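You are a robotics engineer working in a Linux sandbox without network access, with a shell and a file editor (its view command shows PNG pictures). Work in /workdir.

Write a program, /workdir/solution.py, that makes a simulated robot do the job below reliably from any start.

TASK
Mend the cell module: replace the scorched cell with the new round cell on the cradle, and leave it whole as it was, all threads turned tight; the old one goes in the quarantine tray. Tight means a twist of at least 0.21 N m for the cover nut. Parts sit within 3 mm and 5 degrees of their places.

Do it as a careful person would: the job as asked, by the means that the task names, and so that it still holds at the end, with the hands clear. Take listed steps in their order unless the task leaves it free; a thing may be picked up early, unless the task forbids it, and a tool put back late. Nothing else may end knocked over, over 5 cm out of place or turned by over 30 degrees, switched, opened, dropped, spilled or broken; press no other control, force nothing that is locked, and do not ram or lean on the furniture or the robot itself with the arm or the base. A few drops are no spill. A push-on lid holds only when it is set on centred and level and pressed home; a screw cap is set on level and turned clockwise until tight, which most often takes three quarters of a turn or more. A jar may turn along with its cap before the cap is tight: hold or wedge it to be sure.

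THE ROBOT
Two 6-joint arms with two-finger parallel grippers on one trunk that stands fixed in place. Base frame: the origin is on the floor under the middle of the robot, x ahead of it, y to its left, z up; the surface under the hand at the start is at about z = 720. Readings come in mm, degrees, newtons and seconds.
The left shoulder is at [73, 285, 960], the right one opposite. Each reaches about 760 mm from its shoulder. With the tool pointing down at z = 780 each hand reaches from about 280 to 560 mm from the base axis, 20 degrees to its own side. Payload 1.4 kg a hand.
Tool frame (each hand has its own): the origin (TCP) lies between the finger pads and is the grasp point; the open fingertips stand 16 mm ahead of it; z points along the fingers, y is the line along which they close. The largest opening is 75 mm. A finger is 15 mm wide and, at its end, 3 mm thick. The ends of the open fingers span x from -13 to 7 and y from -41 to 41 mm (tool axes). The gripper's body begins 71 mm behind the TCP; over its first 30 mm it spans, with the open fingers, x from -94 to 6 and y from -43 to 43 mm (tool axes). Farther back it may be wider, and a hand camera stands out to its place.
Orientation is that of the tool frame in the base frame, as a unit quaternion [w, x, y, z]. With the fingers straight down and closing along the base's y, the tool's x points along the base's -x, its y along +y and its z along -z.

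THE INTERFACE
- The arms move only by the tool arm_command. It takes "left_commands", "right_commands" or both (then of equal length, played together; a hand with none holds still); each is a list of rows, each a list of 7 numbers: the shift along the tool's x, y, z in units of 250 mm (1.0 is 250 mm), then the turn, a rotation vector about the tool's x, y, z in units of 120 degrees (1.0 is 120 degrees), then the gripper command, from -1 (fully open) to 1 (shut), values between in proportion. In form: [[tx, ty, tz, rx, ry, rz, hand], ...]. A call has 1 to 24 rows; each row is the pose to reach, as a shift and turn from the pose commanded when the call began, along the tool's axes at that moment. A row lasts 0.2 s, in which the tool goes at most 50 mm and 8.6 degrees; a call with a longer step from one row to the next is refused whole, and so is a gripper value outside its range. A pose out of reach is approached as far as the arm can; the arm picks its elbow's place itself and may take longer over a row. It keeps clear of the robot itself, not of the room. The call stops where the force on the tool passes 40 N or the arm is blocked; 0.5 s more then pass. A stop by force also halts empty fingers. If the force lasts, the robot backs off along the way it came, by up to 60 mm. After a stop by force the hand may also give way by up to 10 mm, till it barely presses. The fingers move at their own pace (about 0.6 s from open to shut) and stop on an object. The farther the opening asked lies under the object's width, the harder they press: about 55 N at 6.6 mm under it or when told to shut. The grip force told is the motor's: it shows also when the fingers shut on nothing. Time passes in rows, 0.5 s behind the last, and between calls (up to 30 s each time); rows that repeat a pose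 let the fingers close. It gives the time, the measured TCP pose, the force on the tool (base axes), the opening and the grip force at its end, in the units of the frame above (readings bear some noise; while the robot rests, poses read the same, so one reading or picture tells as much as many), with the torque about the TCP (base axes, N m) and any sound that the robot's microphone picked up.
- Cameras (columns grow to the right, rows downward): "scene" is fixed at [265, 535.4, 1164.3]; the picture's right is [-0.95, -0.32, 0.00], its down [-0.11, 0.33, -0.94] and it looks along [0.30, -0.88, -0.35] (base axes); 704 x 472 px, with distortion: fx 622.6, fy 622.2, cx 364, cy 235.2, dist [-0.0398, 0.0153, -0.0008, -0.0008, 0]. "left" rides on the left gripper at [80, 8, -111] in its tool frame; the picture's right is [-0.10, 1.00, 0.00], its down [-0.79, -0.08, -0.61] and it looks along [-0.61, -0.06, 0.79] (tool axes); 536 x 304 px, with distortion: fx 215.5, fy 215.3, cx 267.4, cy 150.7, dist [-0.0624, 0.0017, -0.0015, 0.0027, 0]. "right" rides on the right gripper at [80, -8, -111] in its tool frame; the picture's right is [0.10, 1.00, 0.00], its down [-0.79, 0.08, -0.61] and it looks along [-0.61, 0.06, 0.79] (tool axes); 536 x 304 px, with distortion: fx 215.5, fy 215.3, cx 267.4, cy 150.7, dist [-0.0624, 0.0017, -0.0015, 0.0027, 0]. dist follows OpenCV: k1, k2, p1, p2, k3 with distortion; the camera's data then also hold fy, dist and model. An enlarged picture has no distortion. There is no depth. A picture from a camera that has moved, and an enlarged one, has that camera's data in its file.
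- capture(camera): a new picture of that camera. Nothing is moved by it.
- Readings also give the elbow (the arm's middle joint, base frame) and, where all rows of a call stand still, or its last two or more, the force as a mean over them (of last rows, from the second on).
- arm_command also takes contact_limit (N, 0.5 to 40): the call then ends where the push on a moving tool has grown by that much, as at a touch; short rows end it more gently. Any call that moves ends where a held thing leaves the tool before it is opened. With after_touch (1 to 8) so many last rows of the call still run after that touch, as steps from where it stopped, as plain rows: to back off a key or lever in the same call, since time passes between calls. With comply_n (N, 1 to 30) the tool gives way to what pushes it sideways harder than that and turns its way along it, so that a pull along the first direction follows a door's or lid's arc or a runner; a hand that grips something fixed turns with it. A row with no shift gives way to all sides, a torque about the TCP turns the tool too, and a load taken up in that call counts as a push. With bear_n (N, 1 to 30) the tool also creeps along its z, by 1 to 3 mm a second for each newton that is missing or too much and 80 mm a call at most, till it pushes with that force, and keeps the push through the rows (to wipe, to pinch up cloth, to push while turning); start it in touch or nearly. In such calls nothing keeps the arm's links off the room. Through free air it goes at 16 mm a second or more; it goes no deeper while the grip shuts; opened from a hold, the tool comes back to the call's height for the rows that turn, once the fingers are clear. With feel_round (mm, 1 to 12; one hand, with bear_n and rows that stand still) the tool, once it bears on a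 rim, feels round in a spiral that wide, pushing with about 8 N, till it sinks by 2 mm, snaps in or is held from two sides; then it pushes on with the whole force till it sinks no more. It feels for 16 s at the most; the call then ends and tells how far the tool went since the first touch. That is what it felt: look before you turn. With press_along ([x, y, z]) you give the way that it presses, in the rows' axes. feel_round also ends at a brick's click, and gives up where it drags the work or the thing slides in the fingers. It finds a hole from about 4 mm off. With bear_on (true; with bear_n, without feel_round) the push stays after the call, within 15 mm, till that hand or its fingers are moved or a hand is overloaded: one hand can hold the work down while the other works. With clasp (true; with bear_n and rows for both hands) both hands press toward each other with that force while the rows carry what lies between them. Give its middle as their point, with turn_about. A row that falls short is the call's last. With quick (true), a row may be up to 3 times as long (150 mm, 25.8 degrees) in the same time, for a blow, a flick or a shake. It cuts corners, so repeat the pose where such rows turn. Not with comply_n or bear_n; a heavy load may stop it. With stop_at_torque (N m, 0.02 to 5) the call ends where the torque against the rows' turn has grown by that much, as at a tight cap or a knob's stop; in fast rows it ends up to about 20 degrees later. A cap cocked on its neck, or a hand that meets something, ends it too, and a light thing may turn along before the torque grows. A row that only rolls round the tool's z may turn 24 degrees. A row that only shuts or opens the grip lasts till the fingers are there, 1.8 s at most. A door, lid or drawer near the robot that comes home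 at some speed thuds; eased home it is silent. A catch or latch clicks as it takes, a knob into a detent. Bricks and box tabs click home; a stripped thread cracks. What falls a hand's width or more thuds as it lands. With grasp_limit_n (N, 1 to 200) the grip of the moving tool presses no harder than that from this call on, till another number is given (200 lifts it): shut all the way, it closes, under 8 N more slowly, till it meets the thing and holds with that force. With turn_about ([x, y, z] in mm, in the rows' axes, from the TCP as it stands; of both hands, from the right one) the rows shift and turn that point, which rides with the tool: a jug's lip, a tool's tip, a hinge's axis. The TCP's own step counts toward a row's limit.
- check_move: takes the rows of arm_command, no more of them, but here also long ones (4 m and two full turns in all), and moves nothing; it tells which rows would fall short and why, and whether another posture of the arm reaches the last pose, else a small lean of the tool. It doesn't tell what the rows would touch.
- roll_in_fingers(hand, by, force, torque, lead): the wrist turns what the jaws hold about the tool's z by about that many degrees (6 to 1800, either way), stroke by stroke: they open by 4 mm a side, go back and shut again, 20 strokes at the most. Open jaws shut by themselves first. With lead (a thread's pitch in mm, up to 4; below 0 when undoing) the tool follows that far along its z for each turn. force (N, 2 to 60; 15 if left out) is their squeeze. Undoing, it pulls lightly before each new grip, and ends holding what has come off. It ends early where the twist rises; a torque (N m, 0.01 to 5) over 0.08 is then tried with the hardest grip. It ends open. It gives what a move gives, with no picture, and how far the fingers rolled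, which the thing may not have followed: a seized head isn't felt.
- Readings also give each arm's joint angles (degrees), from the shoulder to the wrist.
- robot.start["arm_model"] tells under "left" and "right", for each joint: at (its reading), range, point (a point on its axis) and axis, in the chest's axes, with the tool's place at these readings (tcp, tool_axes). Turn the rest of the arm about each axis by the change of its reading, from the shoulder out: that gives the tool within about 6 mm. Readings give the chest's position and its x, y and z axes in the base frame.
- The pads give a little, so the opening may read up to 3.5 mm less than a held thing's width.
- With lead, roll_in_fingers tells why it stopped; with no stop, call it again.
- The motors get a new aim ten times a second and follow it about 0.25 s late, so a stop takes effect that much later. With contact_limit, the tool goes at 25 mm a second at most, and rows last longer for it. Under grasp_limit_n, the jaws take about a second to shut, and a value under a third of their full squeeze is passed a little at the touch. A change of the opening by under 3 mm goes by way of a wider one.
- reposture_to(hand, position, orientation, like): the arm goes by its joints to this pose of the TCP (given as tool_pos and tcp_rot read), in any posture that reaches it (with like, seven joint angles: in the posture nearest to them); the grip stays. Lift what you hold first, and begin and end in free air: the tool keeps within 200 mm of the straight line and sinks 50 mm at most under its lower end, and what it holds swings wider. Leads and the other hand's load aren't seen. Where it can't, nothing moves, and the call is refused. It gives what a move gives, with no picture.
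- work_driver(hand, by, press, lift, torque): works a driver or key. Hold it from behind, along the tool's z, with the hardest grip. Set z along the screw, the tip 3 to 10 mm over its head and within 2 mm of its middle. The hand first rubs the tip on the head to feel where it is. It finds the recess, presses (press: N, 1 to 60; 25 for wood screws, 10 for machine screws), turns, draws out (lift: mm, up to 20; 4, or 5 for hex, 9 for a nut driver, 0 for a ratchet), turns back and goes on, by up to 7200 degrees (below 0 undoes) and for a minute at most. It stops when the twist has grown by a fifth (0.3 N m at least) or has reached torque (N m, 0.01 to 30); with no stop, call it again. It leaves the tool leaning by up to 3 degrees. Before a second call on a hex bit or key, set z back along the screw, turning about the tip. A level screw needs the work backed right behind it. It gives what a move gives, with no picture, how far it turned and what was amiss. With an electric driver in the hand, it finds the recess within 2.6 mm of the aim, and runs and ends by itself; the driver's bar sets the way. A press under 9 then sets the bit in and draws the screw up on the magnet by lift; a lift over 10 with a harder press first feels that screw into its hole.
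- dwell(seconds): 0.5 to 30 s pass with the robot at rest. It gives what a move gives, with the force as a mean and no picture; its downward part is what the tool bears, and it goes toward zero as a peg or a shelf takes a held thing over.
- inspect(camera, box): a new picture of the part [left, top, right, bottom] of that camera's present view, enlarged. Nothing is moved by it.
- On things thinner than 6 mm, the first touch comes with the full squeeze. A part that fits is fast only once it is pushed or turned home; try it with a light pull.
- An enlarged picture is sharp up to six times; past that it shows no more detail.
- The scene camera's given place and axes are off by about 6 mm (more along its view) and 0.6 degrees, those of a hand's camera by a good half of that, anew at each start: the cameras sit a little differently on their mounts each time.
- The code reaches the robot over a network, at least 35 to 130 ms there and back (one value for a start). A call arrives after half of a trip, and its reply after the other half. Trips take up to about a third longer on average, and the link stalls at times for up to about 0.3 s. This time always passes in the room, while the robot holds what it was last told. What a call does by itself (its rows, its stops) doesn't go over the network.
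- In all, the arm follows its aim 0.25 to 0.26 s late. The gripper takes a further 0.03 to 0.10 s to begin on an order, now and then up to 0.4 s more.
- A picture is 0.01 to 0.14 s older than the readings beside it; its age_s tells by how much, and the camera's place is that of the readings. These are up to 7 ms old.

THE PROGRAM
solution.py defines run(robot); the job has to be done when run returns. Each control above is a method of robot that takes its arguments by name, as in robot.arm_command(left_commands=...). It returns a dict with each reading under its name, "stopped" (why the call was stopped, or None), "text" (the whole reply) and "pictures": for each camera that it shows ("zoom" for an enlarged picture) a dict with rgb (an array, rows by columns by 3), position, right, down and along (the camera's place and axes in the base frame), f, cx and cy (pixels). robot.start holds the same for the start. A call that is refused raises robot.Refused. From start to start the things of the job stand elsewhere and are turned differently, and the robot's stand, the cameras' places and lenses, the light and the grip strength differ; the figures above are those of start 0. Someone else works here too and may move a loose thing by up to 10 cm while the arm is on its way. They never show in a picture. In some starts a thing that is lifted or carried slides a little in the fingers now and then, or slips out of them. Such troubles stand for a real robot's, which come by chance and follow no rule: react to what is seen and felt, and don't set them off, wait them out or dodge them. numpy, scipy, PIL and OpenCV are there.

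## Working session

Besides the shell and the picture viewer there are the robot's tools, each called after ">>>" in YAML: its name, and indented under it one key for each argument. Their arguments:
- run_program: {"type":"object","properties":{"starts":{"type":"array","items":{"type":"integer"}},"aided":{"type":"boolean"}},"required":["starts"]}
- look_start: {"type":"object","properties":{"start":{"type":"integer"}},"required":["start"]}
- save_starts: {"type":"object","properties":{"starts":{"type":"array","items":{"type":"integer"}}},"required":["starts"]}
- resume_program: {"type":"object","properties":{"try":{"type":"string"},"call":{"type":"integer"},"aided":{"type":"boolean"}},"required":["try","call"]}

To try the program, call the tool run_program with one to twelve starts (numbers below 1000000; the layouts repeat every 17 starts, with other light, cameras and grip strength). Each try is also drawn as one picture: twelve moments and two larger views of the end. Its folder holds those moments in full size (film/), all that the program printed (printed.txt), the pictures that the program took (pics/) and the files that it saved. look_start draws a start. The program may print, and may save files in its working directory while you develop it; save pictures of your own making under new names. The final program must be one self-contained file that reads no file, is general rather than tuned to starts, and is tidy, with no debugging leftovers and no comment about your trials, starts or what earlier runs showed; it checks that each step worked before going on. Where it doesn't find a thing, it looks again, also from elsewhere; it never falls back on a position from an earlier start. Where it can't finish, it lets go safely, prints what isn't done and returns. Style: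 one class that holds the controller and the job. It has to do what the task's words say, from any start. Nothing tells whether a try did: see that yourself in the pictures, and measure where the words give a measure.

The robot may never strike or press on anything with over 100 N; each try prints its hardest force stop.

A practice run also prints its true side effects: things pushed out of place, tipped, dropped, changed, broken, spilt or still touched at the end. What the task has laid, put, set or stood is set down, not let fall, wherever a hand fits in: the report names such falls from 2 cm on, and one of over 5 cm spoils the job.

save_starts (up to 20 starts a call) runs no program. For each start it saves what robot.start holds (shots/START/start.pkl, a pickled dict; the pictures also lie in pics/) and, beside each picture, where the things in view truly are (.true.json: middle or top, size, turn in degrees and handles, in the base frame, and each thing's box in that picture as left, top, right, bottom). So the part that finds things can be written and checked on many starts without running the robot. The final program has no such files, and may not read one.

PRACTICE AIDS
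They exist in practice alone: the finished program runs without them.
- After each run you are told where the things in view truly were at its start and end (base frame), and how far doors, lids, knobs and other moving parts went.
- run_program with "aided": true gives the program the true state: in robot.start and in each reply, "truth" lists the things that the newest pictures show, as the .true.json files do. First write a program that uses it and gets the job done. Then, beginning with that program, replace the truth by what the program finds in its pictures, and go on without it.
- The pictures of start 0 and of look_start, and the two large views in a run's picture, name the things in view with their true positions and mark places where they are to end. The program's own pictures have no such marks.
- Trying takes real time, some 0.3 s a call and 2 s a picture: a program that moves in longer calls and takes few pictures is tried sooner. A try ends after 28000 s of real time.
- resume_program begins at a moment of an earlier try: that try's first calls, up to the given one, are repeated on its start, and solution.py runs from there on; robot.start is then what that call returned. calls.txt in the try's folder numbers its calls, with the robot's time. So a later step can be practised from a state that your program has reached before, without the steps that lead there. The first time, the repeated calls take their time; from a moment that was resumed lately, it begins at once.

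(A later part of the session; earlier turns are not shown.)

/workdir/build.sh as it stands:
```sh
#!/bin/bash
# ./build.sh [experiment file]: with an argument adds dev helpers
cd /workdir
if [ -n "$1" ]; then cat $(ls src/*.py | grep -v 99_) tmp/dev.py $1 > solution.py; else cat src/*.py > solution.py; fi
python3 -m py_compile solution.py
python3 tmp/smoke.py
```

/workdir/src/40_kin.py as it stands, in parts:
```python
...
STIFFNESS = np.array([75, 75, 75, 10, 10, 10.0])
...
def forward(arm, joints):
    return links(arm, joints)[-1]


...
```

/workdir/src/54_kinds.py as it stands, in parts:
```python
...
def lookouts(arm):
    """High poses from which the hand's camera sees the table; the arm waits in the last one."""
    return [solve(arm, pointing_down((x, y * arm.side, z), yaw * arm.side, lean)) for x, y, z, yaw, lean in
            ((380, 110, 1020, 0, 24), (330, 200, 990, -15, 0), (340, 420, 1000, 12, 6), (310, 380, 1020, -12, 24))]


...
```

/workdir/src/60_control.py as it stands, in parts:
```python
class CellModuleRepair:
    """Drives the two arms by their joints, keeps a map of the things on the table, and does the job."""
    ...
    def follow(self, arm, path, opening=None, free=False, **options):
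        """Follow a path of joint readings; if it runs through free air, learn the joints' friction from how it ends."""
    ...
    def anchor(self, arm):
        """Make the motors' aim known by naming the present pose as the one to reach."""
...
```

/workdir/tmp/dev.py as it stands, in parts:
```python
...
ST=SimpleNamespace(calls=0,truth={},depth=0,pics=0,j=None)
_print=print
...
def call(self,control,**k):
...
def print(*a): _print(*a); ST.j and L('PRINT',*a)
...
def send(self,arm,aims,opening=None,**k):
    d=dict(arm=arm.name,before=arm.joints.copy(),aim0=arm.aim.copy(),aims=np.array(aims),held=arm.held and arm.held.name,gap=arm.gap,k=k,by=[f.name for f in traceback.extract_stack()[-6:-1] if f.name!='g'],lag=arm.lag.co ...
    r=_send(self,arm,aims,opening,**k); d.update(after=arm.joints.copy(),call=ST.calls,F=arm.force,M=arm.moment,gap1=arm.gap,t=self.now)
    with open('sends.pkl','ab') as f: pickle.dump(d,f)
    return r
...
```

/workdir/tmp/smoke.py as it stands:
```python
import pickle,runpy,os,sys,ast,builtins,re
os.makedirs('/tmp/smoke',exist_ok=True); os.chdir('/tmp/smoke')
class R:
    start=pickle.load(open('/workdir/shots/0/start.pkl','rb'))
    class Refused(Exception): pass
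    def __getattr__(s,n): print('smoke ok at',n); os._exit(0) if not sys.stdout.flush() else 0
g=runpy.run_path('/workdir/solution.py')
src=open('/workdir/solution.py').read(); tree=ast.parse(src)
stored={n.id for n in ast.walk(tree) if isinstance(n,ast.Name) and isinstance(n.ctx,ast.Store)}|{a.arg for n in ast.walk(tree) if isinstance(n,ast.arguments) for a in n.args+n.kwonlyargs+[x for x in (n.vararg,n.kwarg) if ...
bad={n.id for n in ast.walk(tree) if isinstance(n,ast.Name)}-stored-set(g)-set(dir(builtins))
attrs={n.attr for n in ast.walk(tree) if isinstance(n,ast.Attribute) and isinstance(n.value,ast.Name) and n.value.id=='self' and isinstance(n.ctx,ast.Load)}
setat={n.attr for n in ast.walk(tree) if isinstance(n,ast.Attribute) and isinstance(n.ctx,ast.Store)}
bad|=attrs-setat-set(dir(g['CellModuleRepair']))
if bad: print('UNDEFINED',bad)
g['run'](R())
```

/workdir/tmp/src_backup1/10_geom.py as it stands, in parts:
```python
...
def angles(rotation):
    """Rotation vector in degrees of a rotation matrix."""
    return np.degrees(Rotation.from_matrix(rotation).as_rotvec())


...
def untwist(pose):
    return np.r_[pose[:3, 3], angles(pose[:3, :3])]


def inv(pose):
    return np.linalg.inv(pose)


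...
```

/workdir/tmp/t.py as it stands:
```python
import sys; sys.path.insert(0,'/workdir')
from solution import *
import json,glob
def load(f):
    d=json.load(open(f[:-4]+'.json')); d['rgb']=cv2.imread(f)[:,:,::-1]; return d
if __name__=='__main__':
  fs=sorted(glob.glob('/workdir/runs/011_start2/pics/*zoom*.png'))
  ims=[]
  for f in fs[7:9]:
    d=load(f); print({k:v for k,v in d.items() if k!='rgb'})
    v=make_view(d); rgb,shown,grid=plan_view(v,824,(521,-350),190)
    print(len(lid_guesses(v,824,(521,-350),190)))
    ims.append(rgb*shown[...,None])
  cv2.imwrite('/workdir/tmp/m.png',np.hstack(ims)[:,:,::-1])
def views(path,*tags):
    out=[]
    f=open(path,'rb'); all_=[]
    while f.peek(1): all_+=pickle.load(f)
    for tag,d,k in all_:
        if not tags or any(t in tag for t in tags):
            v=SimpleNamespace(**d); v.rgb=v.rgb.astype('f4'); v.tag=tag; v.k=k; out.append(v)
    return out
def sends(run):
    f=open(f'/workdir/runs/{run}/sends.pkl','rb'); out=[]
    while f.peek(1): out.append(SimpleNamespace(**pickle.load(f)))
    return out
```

```bash
cd /workdir; cat > tmp/t9.py <<'EOF'
from t import *
S=[s for r in ('032_start8','032_start0','032_start2','032_start14') for s in sends(r)]
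S=[s for s in S if s.by[-1]=='settle']
print(len(S))
# per joint: commanded aim offset vs movement
for j in range(6):
    rows=np.array([(s.aims[-1][j]-s.before[j], s.after[j]-s.before[j], s.aim0[j]-s.before[j], s.before[2], s.held is not None) for s in S])
    mv=np.abs(rows[:,0])>0.25
    pos=rows[:,0]>0.25; neg=rows[:,0]<-0.25
    print('J%d'%(j+1),'n+',pos.sum(),'n-',neg.sum(),'trail+',np.percentile(rows[pos,0]-rows[pos,1],[2,10,50,90,98]),'trail-',np.percentile(rows[neg,0]-rows[neg,1],[2,10,50,90,98]),'drift',np.percentile(np.abs(rows[~mv,1]),[50,90,98]))
for s in S:
    if abs(s.aims[-1][2]-s.before[2])>0.3 and abs(s.aims[-1][2]-s.after[2])<0.35: print(s.call,s.before.round(0),(s.aim0-s.before),(s.aims[-1]-s.before),(s.after-s.before))
EOF
cd tmp; python3 t9.py
```

```text
206
J1 n+ 12 n- 46 trail+ [0.25 0.26 0.45 0.62 0.71] trail- [-0.66 -0.61 -0.46 -0.35 -0.3 ] drift [0.1 0.1 0.2]
J2 n+ 9 n- 56 trail+ [0.4  0.91 1.58 1.96 2.15] trail- [-2.25 -2.06 -1.3  -0.4  -0.4 ] drift [0.   0.1  0.22]
J3 n+ 48 n- 121 trail+ [-0.73 -0.09  0.64  1.26  1.34] trail- [-1.88 -1.52 -0.91 -0.13  0.28] drift [0.   0.14 1.31]
J4 n+ 40 n- 51 trail+ [-0.02  0.25  0.57  0.86  1.16] trail- [-0.83 -0.7  -0.49 -0.27  0.07] drift [0.1  0.2  0.47]
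J5 n+ 20 n- 18 trail+ [0.3  0.3  0.63 0.81 0.84] trail- [-2.19 -2.13 -1.19 -0.74 -0.47] drift [0.  0.1 0.1]
J6 n+ 14 n- 17 trail+ [0.41 0.43 0.53 0.81 0.92] trail- [-0.89 -0.81 -0.63 -0.48 -0.42] drift [0.  0.1 0.1]
147 [ 37.  64.  39.  59. 121.  64.] [ 0.15  2.16 -2.43  1.53  0.87  0.51] [ 0.    0.   -1.62  0.    0.    0.  ] [ 0.   0.3 -1.7  0.5  0.   0. ]
148 [ 37.  64.  38.  59. 121.  64.] [-0.   -0.3   0.08 -0.5   0.   -0.  ] [0.   0.   1.63 0.91 0.   0.  ] [0.  0.1 1.7 0.2 0.  0. ]
175 [ 36.  63.  40.  58. 121.  64.] [ 0.23  2.41 -3.39  2.17  0.78  0.7 ] [ 0.   -2.12 -1.4   0.    0.    0.  ] [-0.1  0.2 -1.7  0.5  0.   0. ]
188 [ 36.  64.  38.  59. 121.  64.] [ 0.1  -0.   -1.82  0.1   0.    0.  ] [ 0.   -2.07 -1.43  0.    0.    0.  ] [ 0.1 -0.1 -1.5  0.   0.   0.1]
214 [ 36.  65.  37.  60. 121.  64.] [ 0.23  0.96 -0.97  0.69  0.98  0.4 ] [ 0.   -2.54  0.99  0.87  0.   -0.99] [ 0.  -0.7  1.   0.4  0.  -0.4]
215 [ 36.  64.  38.  61. 121.  64.] [ 0.   -1.84 -0.01  0.47  0.   -0.59] [ 0.    0.   -2.16 -1.01  0.    0.  ] [ 0.  -0.5 -2.1 -0.6  0.   0. ]
68 [ 17.  57.  49.  75.  95. 102.] [-0.35 -1.97  0.82  0.06 -0.21  0.73] [-0.7   0.   -1.66  0.    0.    0.  ] [-0.3  0.  -1.9  0.   0.   0. ]
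74 [ 16.  57.  48.  75.  95. 103.] [ 0.   0.  -0.6  0.2  0.   0.4] [0.   0.   1.24 0.85 0.   0.  ] [ 0.   0.1  1.   0.2  0.  -0.1]
79 [ 16.  57.  50.  75.  95. 103.] [-0.25 -1.79  0.18  0.82 -0.11  0.53] [ 0.   -2.02 -1.33  0.    0.    0.  ] [ 0.1 -0.1 -1.4 -0.1 -0.1  0. ]
91 [ 16.  57.  49.  75.  95. 103.] [-0.25 -1.61  0.14  0.98 -0.11  0.53] [ 0.   -1.91 -1.29  0.    0.    0.  ] [ 0.  -0.1 -1.1  0.   0.   0. ]
104 [ 16.  57.  49.  76.  95. 102.] [-0.25 -1.53 -0.12  0.36 -0.11  0.73] [ 0.    0.   -1.93 -0.8   0.    0.83] [ 0.   0.  -1.8 -0.3  0.   0.3]
105 [ 16.  57.  47.  76.  95. 103.] [-0.   -0.   -0.13 -0.5   0.    0.53] [0.   0.   1.71 0.   0.   0.  ] [ 0.1  0.1  1.5  0.   0.1 -0.1]
213 [  8.  32.  97.  36.  72. -47.] [ 0.52  0.   -0.87 -0.1   0.    0.76] [0.   0.   0.94 0.94 0.   0.82] [-0.1  0.   0.6  0.   0.   0.3]
256 [28. 68. 45. 37. 92.  8.] [ 0.3   1.04  0.38 -1.61  0.31  0.37] [ 0.   -0.53 -1.82 -1.33 -0.89 -1.03] [ 0.   0.  -1.9 -0.5 -0.2 -0.2]
55 [  3.  52.  58.  72.  97. 105.] [-0.45 -0.1  -0.41 -0.2   0.    0.  ] [0.   0.   1.49 0.   0.81 0.  ] [ 0.2 -0.1  1.2  0.   0.2  0. ]
68 [  3.  52.  59.  72.  97. 105.] [-0.28 -1.74  0.67  0.4  -0.05  0.66] [-0.68  0.   -1.32 -0.68  0.    0.  ] [-0.3  0.2 -1.3 -0.1  0.   0. ]
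73 [  3.  52.  59.  72.  97. 105.] [-0.38 -1.56  0.47  0.32  0.05  0.86] [-0.81  0.   -1.52 -0.74  0.    0.  ] [-0.3  0.1 -1.3 -0.1  0.   0. ]
86 [  3.  52.  58.  73.  97. 105.] [-0.28 -2.12  1.28 -0.32  0.05  0.66] [-0.69  0.   -1.37 -0.83  0.    0.  ] [-0.3  0.1 -1.3 -0.1  0.  -0.1]
142 [-20.  47.  66.  68.  96. 106.] [-0.64 -0.1  -0.55  0.1   0.   -0.  ] [-0.8   0.    1.43  0.65  0.    0.  ] [-0.2  0.   1.4  0.   0.   0. ]
156 [-20.  47.  66.  69.  96. 106.] [-0.32 -2.04  1.19  0.22  0.04  0.62] [-0.76  0.   -1.25  0.    0.    0.  ] [-0.1  0.1 -1.   0.   0.   0. ]
183 [-30.  56.  75.  43.  88.  -7.] [-0.59  0.87  1.21 -1.06  0.16 -0.77] [-0.79 -0.03 -1.27 -0.65  0.   -0.79] [-0.2  0.  -1.4 -0.2  0.   0. ]
198 [-13.  48.  71.  62.  84.  89.] [ 0.14  1.01  0.56 -0.31  0.65  0.88] [ 0.   -2.03 -1.33  0.    0.    0.  ] [ 0.  -0.1 -1.   0.   0.   0. ]
276 [  -4.   70.   44.   46.   81. -113.] [-0.49  0.87  0.22 -0.23 -0.8  -0.88] [0.   0.   1.26 1.19 0.   0.  ] [ 0.1 -0.2  1.4  0.1  0.   0. ]
333 [ 23.  55.  69.  58.  89. -84.] [ 0.02  1.18  0.81 -0.55 -0.46 -0.31] [ 0.   0.  -1.4  0.   1.1  0. ] [ 0.   0.  -1.1  0.1  0.5  0. ]
368 [-22.  36. 111.  34.  84.  79.] [ 0.24  0.97  0.61 -0.41  0.59  0.47] [ 0.    0.   -1.43  0.    0.   -0.91] [-0.1  0.  -1.1  0.1  0.  -0.5]
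373 [-22.  40. 111.  30.  84.  79.] [-0.    0.   -0.65 -0.47  0.    0.1 ] [0.65 0.   1.18 0.   0.   0.  ] [0.3 0.  0.9 0.1 0.1 0. ]
386 [-13.  46.  68.  66.  85.  90.] [-0.1   0.28 -1.48 -0.4  -1.09 -0.54] [ 0.   -1.2   0.6   0.02 -2.24  0.94] [ 0.  -0.1  0.6  0.  -0.2  0.4]
80 [  33.   48.   65.   67.   83. -105.] [ 0.19 -1.71  0.58  0.51 -0.01 -0.68] [ 0.   -1.82 -1.37  0.    0.    0.  ] [-0.1  0.  -1.1 -0.1  0.   0. ]
81 [  33.   48.   64.   67.   83. -105.] [ 0.1  -1.82 -0.27  0.1   0.    0.  ] [0.   0.   1.25 0.81 0.   0.  ] [0.  0.1 1.  0.  0.  0. ]
103 [  33.   48.   64.   68.   83. -105.] [ 0.1  -1.64 -0.52  0.1   0.   -0.  ] [0.   0.   1.13 0.66 0.   0.  ] [-0.1  0.   0.8  0.2  0.   0. ]
138 [ 23.  38.  82.  60.  97. 101.] [-0.44  0.   -0.68 -0.    0.    0.  ] [0.   0.   1.17 0.   0.   0.  ] [ 0.1  0.1  0.9 -0.1  0.   0. ]
```

```bash
cd /workdir; awk '$1>=212 && $1<=233' runs/032_start8/log.txt | cut -c1-200; cd tmp; cat > t9.py <<'EOF'
from t import *
for s in sends('032_start8'):
    if 219<=s.call<=233: print(s.call,s.by[-2:],s.before.round(1),(s.aims[-1]-s.before),(s.after-s.before),s.F)
EOF
python3 t9.py
```

```text
212 510s  slide R 5 = True err[-0.2  0.5  0.4] F[15.  5.  1.] (1)
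212 510s  comes_off w(R 36 -31..89 r5.67) = False  (2)
213 514s  sweep w(R 36 -31..89 r5.67) -30.7 42.0 = None err[-1.   1.2 -4.8] J3 37 F[-11. -10.  -1.] Mz 0.07 M[518.0, 73.0, 776.0] y-66.0 N[556.0, -13.0, 839.0] y161.0 (1)
216 517s  settle R = False err[-1.6  0.1 -0.8] [-0.1  0.6  0.4] (3)
217 518s  close R right nut G(144 w27) = None gap 26.6 55 (1)
218 522s  sweep w(R 36 -31..89 r6.00) 89.3 = None err[ 0.8 -0.5 -2.5] J3 37 F[-14.  -5.  -2.] Mz -0.10 M[517.0, 73.0, 776.0] y-66.0 N[556.0, -13.0, 839.0] y-82.0 (1)
219 523s  slide R = True err[  1.6   0.6 -12.8] F[-16.  -5.  -5.] (1)
220 524s  slide R 5 = True err[ 1.3 -0.6  2. ] F[14.  6.  2.] (1)
220 524s  comes_off w(R 36 -31..89 r6.00) = False  (2)
221 527s  sweep w(R 36 -31..89 r6.00) -30.7 42.0 = None err[-0.9  0.3 -3.8] J3 37 F[-11. -10.  -1.] Mz 0.10 M[518.0, 73.0, 776.0] y-66.0 N[556.0, -13.0, 839.0] y-85.0 (1)
224 530s  settle R = False err[-3.8 -2.5 -9.3] [-0.3  0.9  0.2] (3)
225 532s  close R right nut G(144 w27) = None gap 27.0 55 (1)
226 535s  sweep w(R 36 -31..89 r6.33) 89.3 = None err[ 0.2 -1.4 -2.2] J3 38 F[-3. -0.  0.] Mz -0.08 M[518.0, 73.0, 776.0] y-66.0 N[554.0, -13.0, 848.0] y33.0 (1)
227 536s  slide R = True err[ 0.5  1.2 -2.4] F[-5. -3.  0.] (1)
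227 536s  comes_off w(R 36 -31..89 r6.33) = True  (1)
229 538s  check_hold R = True [0.96 43] mid[-6.6  0.   5.3] ax[-0.57  0.01 -0.82] gap 27.0 model[548.2 -24.9 862.4] T[550.0, -14.0, 860.0] y34.0 t0 (1)
229 538s  put_aside> R
229 538s  PRINT Trouble with taking the right nut off: there is no free spot for the right nut
229 538s  recover>
233 543s   put_aside> R
233 543s  PRINT Trouble with taking the right nut off: there is no free spot for the right nut
233 543s  PRINT FAILED stage 2 from call 118 at 233
219 ['slide', 'follow'] [ 23.1  64.5  36.9  59.8  55.7 -58.4] [ 0.63  2.17 -5.55  4.77  0.71  0.65] [ 0.4  2.3 -4.9  3.3  0.5  0. ] [-15.5  -5.   -5.4]
220 ['slide', 'follow'] [ 23.5  66.8  32.   63.1  56.2 -58.4] [-0.61 -4.22  6.26 -4.34 -1.05  0.65] [-0.3 -2.3  4.5 -3.2 -0.1  0.6] [14.2  5.9  2.1]
221 ['sweep', 'follow'] [ 23.2  64.5  36.5  59.9  56.1 -57.8] [ 13.53   1.36  -0.55   1.08  65.58 122.5 ] [ 13.3   0.    0.7   0.2  64.6 121.8] [-11.3  -9.9  -1.3]
222 ['regrip', 'settle'] [ 36.5  64.5  37.2  60.1 120.7  64. ] [ 0.   -2.17  0.    0.    0.81  0.  ] [-0.1 -0.9  1.2 -0.3  0.   0. ] [ 9.6  7.1 -0.1]
223 ['regrip', 'settle'] [ 36.4  63.6  38.4  59.8 120.7  64. ] [ 0.    0.   -1.51 -0.97  0.    0.  ] [-0.1 -0.1  0.  -1.1  0.   0. ] [4.3 2.9 0.4]
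224 ['regrip', 'settle'] [ 36.3  63.5  38.4  58.7 120.7  64. ] [ 0.    0.    1.    1.12  0.87 -0.92] [ 0.   0.2  1.9 -0.3  0.1 -0.2] [10.5 10.4  1.6]
225 ['close', 'grip'] [ 36.3  63.7  40.3  58.4 120.8  63.8] [ 0.   -0.2  -0.9   1.42  0.77 -0.72] [ 0.1 -0.6  1.2 -1.9 -0.1 -0.3] [-1.9 -1.6  0.5]
226 ['sweep', 'follow'] [ 36.4  63.1  41.5  56.5 120.7  63.5] [ -13.4     2.8    -5.71    4.61  -65.59 -123.45] [ -13.2    1.1   -3.8    3.3  -64.6 -122.7] [-3.4 -0.1  0. ]
227 ['slide', 'follow'] [ 23.2  64.2  37.7  59.8  56.1 -59.2] [ 0.63  2.2  -6.14  5.06  0.72  0.66] [ 0.3  1.3 -5.7  4.4  0.1  0. ] [-5.4 -3.2  0. ]
228 ['slide', 'follow'] [ 23.5  65.5  32.   64.2  56.2 -59.2] [-0.28 -0.51 -3.01  2.53 -1.13 -0.63] [-0.3 -0.6  0.7  0.7 -0.3 -0.1] [14.4  5.7  1. ]
231 ['free_hand', 'grip'] [-22.  -12.2 107.1  65.5  79.3 -30.3] [ 0.  -0.1  0.   0.   0.   0. ] [0. 0. 0. 0. 0. 0.] [ 0.6  0.7 -0.3]
233 ['slide', 'follow'] [ 23.3  64.7  32.8  64.7  55.9 -59.3] [  0.37   4.77 -11.92   8.47   0.62   0.4 ] [ 0.2  2.5 -8.4  6.4  0.   0.1] [-10.2  -4.   -0.9]
```

View /workdir/runs/032_start8/v229_held.jpg

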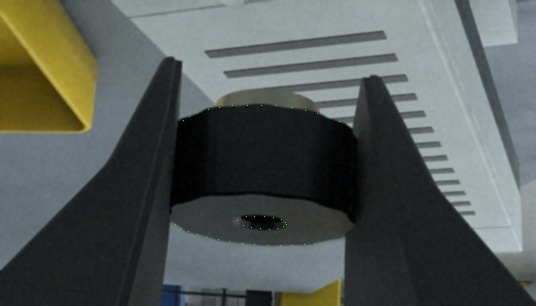

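```bash
cd /workdir/tmp; cat > t9.py <<'EOF'
from t import *
for s in sends('032_start8'):
    if (120<=s.call<=150 or 172<=s.call<=190) and s.arm=='right': print(s.call,'%-7s'%s.by[-2][:7],'%-6s'%s.by[-1][:6],s.after[1:4].round(1),'daim',(s.aims[-1]-s.aim0)[1:4].round(1),'mv',(s.after-s.before)[1:4].round(1),'trail',(s.aims[-1]-s.after)[1:4].round(1),s.F.round(0),round(s.gap1))
EOF
python3 t9.py
```

```text
121 travel  follow [43.4 71.4 26.6] daim [ 57.7 -37.2 -38.1] mv [ 55.8 -35.7 -37.3] trail [ 1.3 -1.1 -0.8] [-10.  -6.  -1.] 46
123 slide   follow [45.4 76.  20.2] daim [ 2.4  6.3 -6.6] mv [ 2.   4.6 -6.4] trail [ 1.8  0.6 -1. ] [0. 1. 4.] 46
124 sweep   follow [63.8 39.9 58. ] daim [ 18.7 -39.3  40.5] mv [ 18.4 -36.1  37.8] trail [ 2.  -2.6  1.7] [-12. -10.  -1.] 42
125 regrip  settle [63.6 37.3 58.4] daim [-2.   1.  -1.7] mv [-0.2 -2.6  0.4] trail [ 0.2  0.9 -0.4] [-11.  -9.  -2.] 42
126 regrip  settle [64.9 38.  59. ] daim [2.2 1.  1.6] mv [1.3 0.7 0.6] trail [1.1 1.2 0.6] [-1. -0.  2.] 42
127 regrip  settle [64.6 38.1 60. ] daim [-3.4 -0.2  0.3] mv [-0.3  0.1  1. ] trail [-2.1  0.9 -0.1] [12.  9. -0.] 42
128 close   grip   [64.5 38.3 59.2] daim [0. 0. 0.] mv [-0.1  0.2 -0.8] trail [-2.   0.7  0.7] [8. 5. 0.] 26
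129 sweep   follow [64.2 39.4 58.3] daim [ 3.4 -1.9 -0. ] mv [-0.3  1.1 -0.9] trail [ 1.7 -2.3  1.5] [-17.  -5.   0.] 26
130 sweep   follow [63.  41.3 57.5] daim [-0.1  0.1 -0.1] mv [-1.2  1.9 -0.8] trail [ 2.8 -4.1  2.2] [-11. -11.  -1.] 42
131 regrip  settle [62.9 40.7 57.2] daim [-2.8  2.1 -3.1] mv [-0.1 -0.6 -0.3] trail [ 0.1 -1.4 -0.6] [-5. -4. -2.] 42
132 close   grip   [62.9 40.8 57.2] daim [0. 0. 0.] mv [0.  0.1 0. ] trail [ 0.1 -1.5 -0.6] [-11.  -8.  -1.] 27
133 sweep   follow [64.9 36.8 59.8] daim [ 2.9 -2.3  3.3] mv [ 2.  -4.   2.6] trail [1.  0.2 0.1] [-9. -2. -0.] 26
134 sweep   follow [64.2 38.5 59. ] daim [-0.1  0.1 -0.1] mv [-0.7  1.7 -0.8] trail [ 1.6 -1.4  0.8] [-11. -11.  -0.] 42
135 close   grip   [64.2 38.5 58.9] daim [0. 0. 0.] mv [ 0.   0.  -0.1] trail [ 1.6 -1.4  0.9] [-11. -10.   1.] 27
136 sweep   follow [64.2 38.6 58.6] daim [ 0.1 -0.2  0.2] mv [ 0.   0.1 -0.3] trail [ 1.7 -1.7  1.4] [-16.  -5.  -0.] 27
137 sweep   follow [64.3 38.3 59.1] daim [-0.1  0.1 -0.1] mv [ 0.1 -0.3  0.5] trail [ 1.6 -1.3  0.8] [-12. -10.  -2.] 42
138 close   grip   [64.3 38.3 59.2] daim [0. 0. 0.] mv [0.  0.  0.1] trail [ 1.6 -1.3  0.7] [-10. -12.   0.] 26
139 sweep   follow [63.8 39.2 58.4] daim [ 0.1 -0.2  0.2] mv [-0.5  0.9 -0.8] trail [ 2.1 -2.4  1.7] [-16.  -4.   1.] 26
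140 sweep   follow [64.2 38.  59.3] daim [-0.1  0.1 -0.1] mv [ 0.4 -1.2  0.9] trail [ 1.7 -1.1  0.7] [-10. -11.  -1.] 42
141 close   grip   [64.3 37.9 59.4] daim [0. 0. 0.] mv [ 0.1 -0.1  0.1] trail [ 1.6 -1.   0.6] [-7. -6. -0.] 26
142 sweep   follow [64.2 37.9 59.3] daim [ 0.1 -0.2  0.2] mv [-0.1  0.  -0.1] trail [ 1.7 -1.2  0.8] [-9. -2. -0.] 26
143 sweep   follow [64.3 38.3 59. ] daim [-0.1  0.1 -0.1] mv [ 0.1  0.4 -0.3] trail [ 1.6 -1.4  1. ] [-12.  -9.  -2.] 42
144 close   grip   [64.3 38.3 58.9] daim [0. 0. 0.] mv [ 0.   0.  -0.1] trail [ 1.6 -1.4  1.1] [-11. -11.   1.] 27
145 sweep   follow [64.6 37.8 59. ] daim [ 0.1 -0.2  0.2] mv [ 0.3 -0.5  0.1] trail [ 1.3 -1.1  1.2] [-16.  -4.  -0.] 27
146 sweep   follow [63.7 39.2 58.6] daim [-0.1  0.1 -0.1] mv [-0.9  1.4 -0.4] trail [ 2.2 -2.4  1.5] [-12. -11.  -1.] 42
147 regrip  settle [64.  37.5 59.1] daim [-2.2  0.8 -1.5] mv [ 0.3 -1.7  0.5] trail [-0.3  0.1 -0.5] [-0. -0.  0.] 42
148 regrip  settle [64.1 39.2 59.3] daim [0.3 1.6 1.4] mv [0.1 1.7 0.2] trail [-0.1 -0.1  0.7] [-2. -2.  0.] 42
149 regrip  settle [63.7 36.4 59.8] daim [ 0.1 -2.  -1.7] mv [-0.4 -2.8  0.5] trail [ 0.4  0.7 -1.5] [-12.  -9.  -1.] 42
150 close   grip   [63.8 35.7 59.8] daim [0. 0. 0.] mv [ 0.1 -0.7  0. ] trail [ 0.3  1.4 -1.5] [-8. -6. -1.] 15
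172 close   grip   [64.2 38.5 58.7] daim [0. 0. 0.] mv [-0.1  0.5 -0.8] trail [0.1 0.4 1.3] [-1. -3. -1.] 26
173 sweep   follow [63.7 39.7 57.8] daim [ 1.5 -2.2  0.2] mv [-0.5  1.2 -0.9] trail [ 2.1 -3.   2.4] [-15.  -5.  -2.] 26
174 sweep   follow [63.4 40.2 58. ] daim [-0.   0.1 -0. ] mv [-0.3  0.5  0.2] trail [ 2.4 -3.4  2.2] [-11. -10.  -1.] 42
175 regrip  settle [63.6 38.5 58.5] daim [-4.5  2.  -2.2] mv [ 0.2 -1.7  0.5] trail [-2.3  0.3 -0.5] [10.  8. -1.] 42
176 regrip  settle [63.7 38.8 59. ] daim [2.3 1.3 1.4] mv [0.1 0.3 0.5] trail [-0.1  1.3  0.4] [5. 3. 1.] 42
177 close   grip   [63.6 39.1 58.5] daim [0. 0. 0.] mv [-0.1  0.3 -0.5] trail [0.  1.  0.9] [-3. -2.  0.] 27
178 sweep   follow [63.9 38.6 58.6] daim [ 2.2 -3.4  0.9] mv [ 0.3 -0.5  0.1] trail [ 1.9 -1.9  1.7] [-12.  -3.   0.] 27
179 sweep   follow [64.5 37.8 59.6] daim [-0.   0.1 -0. ] mv [ 0.6 -0.8  1. ] trail [ 1.3 -1.1  0.6] [-10.  -9.  -1.] 42
180 close   grip   [65.  36.9 59.8] daim [0. 0. 0.] mv [ 0.5 -0.9  0.2] trail [ 0.8 -0.2  0.4] [2. 1. 2.] 26
181 sweep   follow [63.8 39.3 58.1] daim [ 0.  -0.1  0.1] mv [-1.2  2.4 -1.7] trail [ 2.  -2.7  2.3] [-16.  -4.  -1.] 26
182 sweep   follow [64.5 37.3 59.8] daim [-0.   0.1 -0. ] mv [ 0.7 -2.   1.7] trail [ 1.3 -0.7  0.5] [-6. -6. -1.] 42
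183 close   grip   [64.6 37.1 59.6] daim [0. 0. 0.] mv [ 0.1 -0.2 -0.2] trail [ 1.2 -0.5  0.7] [4. 2. 3.] 26
184 sweep   follow [64.2 38.1 58.8] daim [ 0.  -0.1  0.1] mv [-0.4  1.  -0.8] trail [ 1.7 -1.6  1.7] [-15.  -6.  -2.] 26
185 sweep   follow [64.4 38.2 59.3] daim [-0.   0.1 -0.1] mv [0.2 0.1 0.5] trail [ 1.4 -1.6  1.1] [-10.  -9.  -0.] 42
186 regrip  settle [64.2 38.1 59.5] daim [-3.8  1.6 -1.1] mv [-0.2 -0.1  0.2] trail [-2.1  0.1 -0.2] [ 3.  3. -2.] 42
187 regrip  settle [64.2 38.3 59.4] daim [ 2.1 -1.7  0.2] mv [ 0.   0.2 -0.1] trail [ 0.  -1.8  0.1] [-6. -5. -3.] 42
188 regrip  settle [64.1 36.8 59.4] daim [-2.1  0.4 -0.1] mv [-0.1 -1.5  0. ] trail [-2.   0.1  0. ] [ 4.  2. -1.] 42
189 close   grip   [63.9 37.  59.7] daim [0. 0. 0.] mv [-0.2  0.2  0.3] trail [-1.8 -0.1 -0.3] [-1. -3.  0.] 27
190 sweep   follow [64.  37.5 59.4] daim [ 3.7 -0.5  1.1] mv [ 0.1  0.5 -0.3] trail [ 1.9 -1.1  1.1] [-14.  -5.  -0.] 27
```

```bash
cd /workdir/tmp; cat > t9.py <<'EOF'
from t import *
arm=SimpleNamespace(side=-1,root=np.array([73,-285,960.]))
def tau(arm,q,F,M):
    T=forward(arm,q); N=forward(arm,q+0.01*np.eye(6))
    J=np.array([np.r_[(n[:3,3]-T[:3,3])/1000,np.radians(angles(n[:3,:3]@T[:3,:3].T))] for n in N])/np.radians(.01)
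    return -J@np.r_[F,M]
for s in sends('032_start8'):
    if (120<=s.call<=150) and s.arm=='right':
        t=np.degrees(tau(arm,s.after,s.F,s.M)/STIFFNESS); tr_=s.aims[-1]-s.after
        d=untwist(forward(arm,s.after+t)@inv(forward(arm,s.aims[-1]))); dp=forward(arm,s.after+t)[:3,3]-forward(arm,s.aims[-1])[:3,3]
        print(s.call,'%-6s'%s.by[-1][:6],'trail',tr_.round(1),'tau',t.round(1),'dp',dp.round(1),d[3:].round(1))
EOF
python3 t9.py; grep -n "^14[5-9]\|^150" ../runs/032_start8/calls.txt | cut -c1-250
```

```text
121 follow trail [ 0.4  1.3 -1.1 -0.8  0.6  0.7] tau [  0.1  -1.   -2.6 -15.3   0.3   0.6] dp [50.2 25.9 72.1] [  9.3 -15.8  -0.1]
123 follow trail [ 0.1  1.8  0.6 -1.  -0.5 -0.2] tau [-0.3  1.5  1.1  2.8  0.6 -0.6] dp [-11.  -14.6  -7.4] [-2.9  3.  -0.7]
124 follow trail [ 0.3  2.  -2.6  1.7  0.8  0.9] tau [  1.2  -1.8  -3.  -20.4  -1.8   3.7] dp [62.5 70.2 80.8] [ 19.6 -19.9   0.1]
125 settle trail [ 0.1  0.2  0.9 -0.4  0.   0.1] tau [  0.8  -1.9  -2.9 -19.5  -1.4   3.4] dp [62.6 63.  83.1] [ 18.2 -19.7  -0.9]
126 settle trail [0.1 1.1 1.2 0.6 0.8 0. ] tau [-0.1  1.   0.5  0.  -0.2 -0.2] dp [3.9 4.1 4.3] [ 1.5 -0.5  0.3]
127 settle trail [ 0.  -2.1  0.9 -0.1  0.   0. ] tau [-0.7  1.2  2.6 19.9  1.6 -3.5] dp [-72.9 -68.4 -35.3] [-17.4  20.5   2.1]
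128 grip   trail [-0.  -2.   0.7  0.7  0.5 -0.1] tau [-0.1  0.8  1.5 11.3  0.4 -1.9] dp [-43.1 -32.9 -34.2] [-9.2 12.1  1.5]
129 follow trail [-0.   1.7 -2.3  1.5 -0.4 -0.2] tau [ -1.5  -1.3  -2.8 -21.3   3.3  -3.8] dp [99.1 11.5 70.9] [  6.4 -27.9  -0.8]
130 follow trail [ 0.1  2.8 -4.1  2.2  0.7  0.4] tau [  1.3  -1.5  -2.8 -20.2  -2.5   3.9] dp [57.4 73.3 76.1] [ 20.  -19.    0.1]
131 settle trail [-0.3  0.1 -1.4 -0.6  0.   0.1] tau [  0.5  -1.4  -1.8 -10.4  -0.7   2.1] dp [29.  34.4 33.2] [ 8.6 -9.5 -0.5]
132 grip   trail [-0.3  0.1 -1.5 -0.6  0.   0.1] tau [  0.6  -1.4  -2.5 -17.5  -1.9   3.2] dp [48.5 56.  52.1] [ 14.9 -15.1  -0.4]
133 follow trail [-0.2  1.   0.2  0.1 -0.2 -1.8] tau [ -0.9  -1.   -1.8 -13.8   1.9  -3.7] dp [66.5 12.9 50.3] [  4.9 -18.5  -0.2]
134 follow trail [ 0.4  1.6 -1.4  0.8  0.7  0.6] tau [  1.5  -1.4  -2.7 -20.3  -2.9   3.9] dp [59.  74.8 76.2] [ 20.  -18.8   0.5]
135 grip   trail [ 0.3  1.6 -1.4  0.9  0.7  0.4] tau [  1.2  -1.2  -2.6 -20.9  -2.4   4.3] dp [63.1 72.8 75.3] [ 20.4 -19.5  -0.5]
136 follow trail [-0.1  1.7 -1.7  1.4 -0.2 -1.2] tau [ -1.5  -1.5  -3.  -22.4   3.8  -5.1] dp [104.3  13.8  81.8] [  6.8 -30.1  -0.6]
137 follow trail [ 0.2  1.6 -1.3  0.8  0.8  0.5] tau [  1.1  -2.   -3.1 -21.   -1.5   4. ] dp [65.5 71.9 88.1] [ 20.4 -20.9  -0.5]
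138 grip   trail [ 0.2  1.6 -1.3  0.7  0.7  0.3] tau [  1.9  -1.   -2.5 -19.6  -3.2   3.6] dp [52.4 78.7 67.4] [ 19.5 -17.4   1.1]
139 follow trail [-0.1  2.1 -2.4  1.7 -0.4 -1. ] tau [ -1.7  -1.1  -2.7 -21.3   3.9  -4.5] dp [100.6   8.5  71.9] [  5.9 -28.1  -1.3]
140 follow trail [ 0.3  1.7 -1.1  0.7  1.   0.7] tau [  1.6  -1.6  -2.7 -19.5  -2.6   3.8] dp [56.1 75.6 78.1] [ 19.8 -18.4   0.8]
141 grip   trail [ 0.3  1.6 -1.   0.6  1.   0.7] tau [  0.8  -0.9  -1.7 -12.5  -1.1   2.5] dp [40.7 45.7 47.6] [ 12.4 -12.2   0. ]
142 follow trail [-0.1  1.7 -1.2  0.8 -0.6 -1.6] tau [ -1.   -1.1  -1.8 -13.8   2.2  -3.5] dp [67.7  9.3 50.9] [  4.4 -18.9  -0.7]
143 follow trail [ 0.5  1.6 -1.4  1.   1.   0.9] tau [  0.6  -2.   -3.  -20.2  -0.5   3.7] dp [68.9 60.2 83.8] [ 18.6 -20.6  -1.1]
144 grip   trail [ 0.5  1.6 -1.4  1.1  1.1  0.8] tau [  1.5  -1.2  -2.6 -21.   -2.9   4.5] dp [61.7 76.2 74.1] [ 20.9 -19.1   0.2]
145 follow trail [-0.1  1.3 -1.1  1.2 -0.3 -1.5] tau [ -1.6  -1.6  -2.9 -22.2   4.3  -5.2] dp [105.8  10.7  79.8] [  6.2 -29.9  -1.2]
146 follow trail [ 0.2  2.2 -2.4  1.5  0.9  0.5] tau [  1.4  -1.8  -3.  -21.5  -2.2   4.1] dp [63.3 76.9 86.9] [ 21.3 -20.7   0.1]
147 settle trail [ 0.  -0.3  0.1 -0.5  0.   0. ] tau [ 0.1  0.1 -0.  -0.8 -0.4  0.5] dp [-0.4  2.6 -3.5] [ 0.5  0.1 -0.2]
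148 settle trail [ 0.  -0.1 -0.1  0.7  0.   0. ] tau [ 0.4 -0.2 -0.4 -3.4 -0.9  1. ] dp [11.3 17.3  6.3] [ 3.9 -3.4 -0.1]
149 settle trail [-0.3  0.4  0.7 -1.5  0.   0. ] tau [  0.8  -1.5  -2.6 -20.   -1.5   3.8] dp [58.4 63.8 76.6] [ 17.6 -18.9  -0.9]
150 grip   trail [-0.3  0.3  1.4 -1.5  0.   0. ] tau [  0.5  -1.2  -1.8 -13.3  -1.1   2.6] dp [41.5 46.1 54.6] [ 12.1 -13.2  -0.6]
145:145 371.4 s arm_command
146:146 374.8 s arm_command
147:147 375.9 s arm_command
148:148 377.1 s arm_command
149:149 378.2 s arm_command
150:150 379.5 s arm_command
```

```bash
cd /workdir; cat > tmp/e.py <<'EOF'
def run(robot):
    j=CellModuleRepair(robot); ST.j=j
    L_,R=j.arms
    for a in j.arms: j.anchor(a)
    j.send(L_,[lookouts(L_)[-1]]*2)
    q0=np.array([36.4,56,38,59,120.7,64.])
    j.send(R,[q0+(0,-25,30,0,0,0),q0+(0,-10,5,0,0,0),q0,q0])
    def show(t): _print('%-8s'%t,'q',R.joints[1:4].round(1),'trail',(R.aim-R.joints)[1:4].round(1),'F',R.force.round(0),'p',R.read_pose[:3,3].round(1))
    show('start')
    for n in (2,6):
      for d in [(0,-1.6,0),(0,1.6,0),(0,-2,-1.5),(0,1,1.1),(-2,0,0),(0,-1.5,-1),(2,1.2,.6),(0,-1.3,0)]:
        d=np.r_[0,d,0,0]; q=R.joints.copy(); a0=R.aim.copy()
        j.send(R,[q+d]*2 if n==2 else [blend_ for blend_ in np.linspace(a0,q+d,6)[1:]]+[q+d]); show(str(n)+' '+str(d[1:4]))
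        j.call('dwell',seconds=0.5); show('  dwell')
    for k in range(4):
        q=q0.copy()
        if k%2==0: q=np.array([23.1,56,38,59,55.7,-58.4])
        j.follow(R,np.linspace(R.joints,q,9)[1:],quick=True); show('sweep'); j.call('dwell',seconds=0.5); show('  dwell'); j.call('dwell',seconds=2); show('  dwell')
EOF
./build.sh tmp/e.py
```

```text
smoke ok at reposture_to
```

>>> run_program:
  starts: [8]

```text
start 8: the program ran to its end; ended at 75 s after 48 calls; force stops 0; side effects: none; picture: runs/034_start8/film.png
truly, at the start (base frame, mm): module base middle [517.0, 73.0, 776.0], turned -67.0 degrees; round cell middle [495.0, 124.0, 765.0], turned -67.0 degrees; round cell middle [525.0, 55.0, 765.0], turned -67.0 degrees; round cell middle [539.0, 21.0, 765.0], turned -67.0 degrees; round cell middle [670.0, -166.0, 741.0], turned 3.0 degrees; cell comb middle [517.0, 73.0, 798.0], turned -67.0 degrees; module cover middle [517.0, 73.0, 814.0], turned -67.0 degrees; cover nut middle [481.0, 159.0, 833.0], turned -67.0 degrees; cover nut middle [554.0, -14.0, 833.0], turned -67.0 degrees; scorched cell middle [510.0, 90.0, 765.0], turned -67.0 degrees; bin top [671.0, 211.0, 724.0], turned 101.0 degrees; cradle middle [670.0, -166.0, 726.0], turned -87.0 degrees
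truly, at the end (base frame, mm): module base middle [517.0, 73.0, 776.0], turned -67.0 degrees; round cell middle [495.0, 124.0, 765.0], turned -67.0 degrees; round cell middle [525.0, 55.0, 765.0], turned -67.0 degrees; round cell middle [539.0, 21.0, 765.0], turned -67.0 degrees; round cell middle [670.0, -166.0, 741.0], turned 3.0 degrees; cell comb middle [517.0, 73.0, 798.0], turned -67.0 degrees; module cover middle [517.0, 73.0, 814.0], turned -67.0 degrees; cover nut middle [481.0, 159.0, 833.0], turned -67.0 degrees; cover nut middle [554.0, -14.0, 833.0], turned -67.0 degrees; scorched cell middle [510.0, 90.0, 765.0], turned -67.0 degrees; bin top [671.0, 211.0, 724.0], turned 101.0 degrees; cradle middle [670.0, -166.0, 726.0], turned -87.0 degrees; quarantine tray middle [671.0, 211.0, 737.0], turned 101.0 degrees; leaflet middle [862.0, 91.0, 853.0], turned -85.0 degrees
 F [6. 6. 3.] p [564.1   6.2 961.5]
  dwell  q [55.1 34.2 59.1] trail [-0.2 -0.8  0.3] F [-3. -3. -2.] p [564.6   6.8 962. ]
6 [0.  1.6 0. ] q [55.4 36.2 58.8] trail [-0.3 -0.4  0.3] F [-2. -2. -1.] p [561.    4.5 947. ]
  dwell  q [55.4 36.2 58.8] trail [-0.3 -0.4  0.3] F [-2. -2. -2.] p [561.    4.5 947. ]
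6 [ 0.  -2.  -1.5] q [55.2 35.2 58. ] trail [ 0.2 -1.  -0.7] F [-2. -2. -2.] p [566.2   7.3 955.8]
  dwell  q [55.2 35.2 58. ] trail [ 0.2 -1.  -0.7] F [-2. -1. -2.] p [566.    7.6 955.9]
6 [0.  1.  1.1] q [55.4 36.4 58.5] trail [-0.2 -0.2  0.6] F [-1. -0. -2.] p [561.7   4.3 946.1]
  dwell  q [55.4 36.4 58.7] trail [-0.2 -0.2  0.4] F [-1. -1. -1.] p [561.3   3.8 945.9]
6 [-2  0  0] q [55.  36.4 58.9] trail [-1.6  0.  -0.2] F [12. 10.  4.] p [560.6   3.3 949.4]
  dwell  q [54.9 36.4 58.9] trail [-1.5  0.  -0.2] F [12. 10.  3.] p [560.6   3.2 949.5]
6 [ 0.  -1.5 -1. ] q [54.7 36.2 58.5] trail [ 0.2 -1.3 -0.6] F [-4. -3. -2.] p [562.4   4.8 953.9]
  dwell  q [54.7 36.2 58.5] trail [ 0.2 -1.3 -0.6] F [-4. -2. -3.] p [562.5   4.9 954.1]
6 [2.  1.2 0.6] q [55.3 37.9 58.5] trail [ 1.4 -0.5  0.6] F [1. 2. 3.] p [558.2   1.9 938.2]
  dwell  q [55.3 37.9 58.5] trail [ 1.4 -0.5  0.6] F [2. 1. 3.] p [558.2   1.8 938. ]
6 [ 0.  -1.3  0. ] q [55.2 35.2 59. ] trail [ 0.1  1.4 -0.5] F [4. 3. 4.] p [562.7   6.  954.8]
  dwell  q [55.1 35.7 59. ] trail [ 0.2  0.9 -0.5] F [3. 3. 3.] p [561.8   5.2 952.2]
sweep    q [56.1 39.5 58.6] trail [ 1.5 -0.8  0.4] F [-13.  -4.  -2.] p [559.5 -19.8 923.5]
  dwell  q [56.1 39.5 58.6] trail [ 1.5 -0.8  0.4] F [-11.  -3.  -2.] p [559.5 -19.7 923.5]
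  dwell  q [56.2 39.4 58.6] trail [ 1.4 -0.7  0.4] F [-12.  -4.  -2.] p [559.7 -19.8 923.5]
sweep    q [55.8 38.6 58.7] trail [-1.3 -1.6  1.1] F [-1. -1. -4.] p [552.6   5.3 928.8]
  dwell  q [55.7 38.6 58.7] trail [-1.2 -1.6  1.1] F [-1. -2. -4.] p [552.7   5.4 929.2]
  dwell  q [55.7 38.5 58.7] trail [-1.2 -1.5  1.1] F [ 0. -1. -4.] p [552.9   5.5 930. ]
sweep    q [56.  38.3 58.8] trail [ 1.6 -1.3  1. ] F [-11.  -2.  -1.] p [563.5 -20.9 931.4]
  dwell  q [56.  38.3 58.8] trail [ 1.6 -1.3  1. ] F [-11.  -3.  -2.] p [563.5 -20.8 931.4]
  dwell  q [56.  38.3 58.8] trail [ 1.6 -1.3  1. ] F [-10.  -3.  -0.] p [563.6 -20.9 931.3]
sweep    q [55.8 38.  59.1] trail [ 0.2 -1.   0.7] F [-5. -5. -2.] p [553.9   3.3 931.9]
  dwell  q [55.8 38.  59.1] trail [ 0.2 -1.   0.7] F [-5. -4. -3.] p [554.    3.4 932. ]
  dwell  q [55.8 38.  59.1] trail [ 0.2 -1.   0.7] F [-4. -4. -2.] p [554.    3.5 932.3]
```

```bash
cd /workdir; head -22 runs/034_start8/printed.txt
```

```text
start    q [54.7 39.3 58.8] trail [ 1.3 -1.3  0.2] F [-8. -8. -4.] p [552.5   1.  934.9]
2 [ 0.  -1.6  0. ] q [54.7 35.5 60.1] trail [-0.   2.2 -1.3] F [-8. -7. -2.] p [557.7   4.3 954.9]
  dwell  q [54.7 35.5 60.1] trail [-0.   2.2 -1.3] F [-8. -7. -3.] p [557.7   4.3 954.9]
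2 [0.  1.6 0. ] q [55.  35.8 60.4] trail [-0.3  1.3 -0.3] F [6. 5. 3.] p [556.2   3.2 950.7]
  dwell  q [55.  35.8 60.4] trail [-0.3  1.3 -0.3] F [5. 4. 2.] p [556.2   3.2 950.6]
2 [ 0.  -2.  -1.5] q [54.6 34.5 59.9] trail [ 0.4 -0.7 -1. ] F [-4. -4. -2.] p [560.8   6.2 963.1]
  dwell  q [54.6 34.5 59.7] trail [ 0.4 -0.7 -0.8] F [-3. -2. -0.] p [561.3   6.8 963.3]
2 [0.  1.  1.1] q [55.  36.2 59.4] trail [-0.4 -0.7  1.4] F [9. 8. 2.] p [558.9   3.5 949.3]
  dwell  q [55.  36.3 59.4] trail [-0.4 -0.8  1.4] F [8. 8. 3.] p [558.8   3.5 949.3]
2 [-2  0  0] q [54.8 36.4 59.6] trail [-1.8 -0.1 -0.2] F [ 3.  3. -2.] p [558.    2.1 949.4]
  dwell  q [54.8 36.4 59.6] trail [-1.8 -0.1 -0.2] F [ 5.  4. -1.] p [558.    2.1 949.7]
2 [ 0.  -1.5 -1. ] q [54.6 35.5 59.3] trail [ 0.2 -0.6 -0.7] F [-6. -4. -2.] p [561.7   3.8 957.2]
  dwell  q [54.7 35.5 59.3] trail [ 0.1 -0.6 -0.7] F [-6. -5. -3.] p [561.8   3.8 957.3]
2 [2.  1.2 0.6] q [55.1 36.7 59.4] trail [ 1.6 -0.   0.5] F [-0.  1.  2.] p [558.5   1.9 945.9]
  dwell  q [55.1 36.8 59.4] trail [ 1.6 -0.1  0.5] F [1. 1. 3.] p [558.2   1.3 944.8]
2 [ 0.  -1.3  0. ] q [54.9 34.7 59.4] trail [0.2 0.8 0. ] F [-3. -1. -1.] p [563.2   4.8 959.8]
  dwell  q [54.9 35.  59.4] trail [0.2 0.5 0. ] F [4. 4. 4.] p [562.5   3.9 957.8]
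6 [ 0.  -1.6  0. ] q [55.2 33.8 59.6] trail [-0.3 -0.4 -0.2] F [6. 6. 3.] p [564.1   6.2 961.5]
  dwell  q [55.1 34.2 59.1] trail [-0.2 -0.8  0.3] F [-3. -3. -2.] p [564.6   6.8 962. ]
6 [0.  1.6 0. ] q [55.4 36.2 58.8] trail [-0.3 -0.4  0.3] F [-2. -2. -1.] p [561.    4.5 947. ]
  dwell  q [55.4 36.2 58.8] trail [-0.3 -0.4  0.3] F [-2. -2. -2.] p [561.    4.5 947. ]
6 [ 0.  -2.  -1.5] q [55.2 35.2 58. ] trail [ 0.2 -1.  -0.7] F [-2. -2. -2.] p [566.2   7.3 955.8]
```

```bash
cd /workdir; cat > tmp/e.py <<'EOF'
def run(robot):
    j=CellModuleRepair(robot); ST.j=j
    L_,R=j.arms
    for a in j.arms: j.anchor(a)
    j.send(L_,[lookouts(L_)[-1]]*2)
    q0=np.array([36.4,56,38,59,120.7,64.])
    j.send(R,[q0+(0,-25,30,0,0,0),q0+(0,-10,5,0,0,0),q0,q0])
    def show(t): _print('%-8s'%t,'aim',R.aim[1:4].round(2),'q',R.joints[1:4].round(1),'trail',(R.aim-R.joints).round(1),'F',R.force.round(0),'dp',(R.read_pose-forward(R,R.joints))[:3,3].round(1),j.now)
    show('start')
    for k in range(6): j.send(R,[R.aim]*2); show('same')
    for k in range(12): j.send(R,[R.aim+(0,0,0,0,0,0.02*(-1)**k)]*2); show('tiny6')
    for k in range(12): j.send(R,[R.aim+(0,0,0,0,0,3*(-1)**k)]*2); show('j6')
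    for k in range(12): j.send(R,[R.aim+(0,0.4*(-1)**k,0,0,0,0)]*2); show('j2')
    for k in range(24): j.send(R,[R.aim+(0,0,-0.3*(-1)**(k//12),0,0,0)]*2); show('j3')
EOF
./build.sh tmp/e.py
```

```text
smoke ok at reposture_to
```

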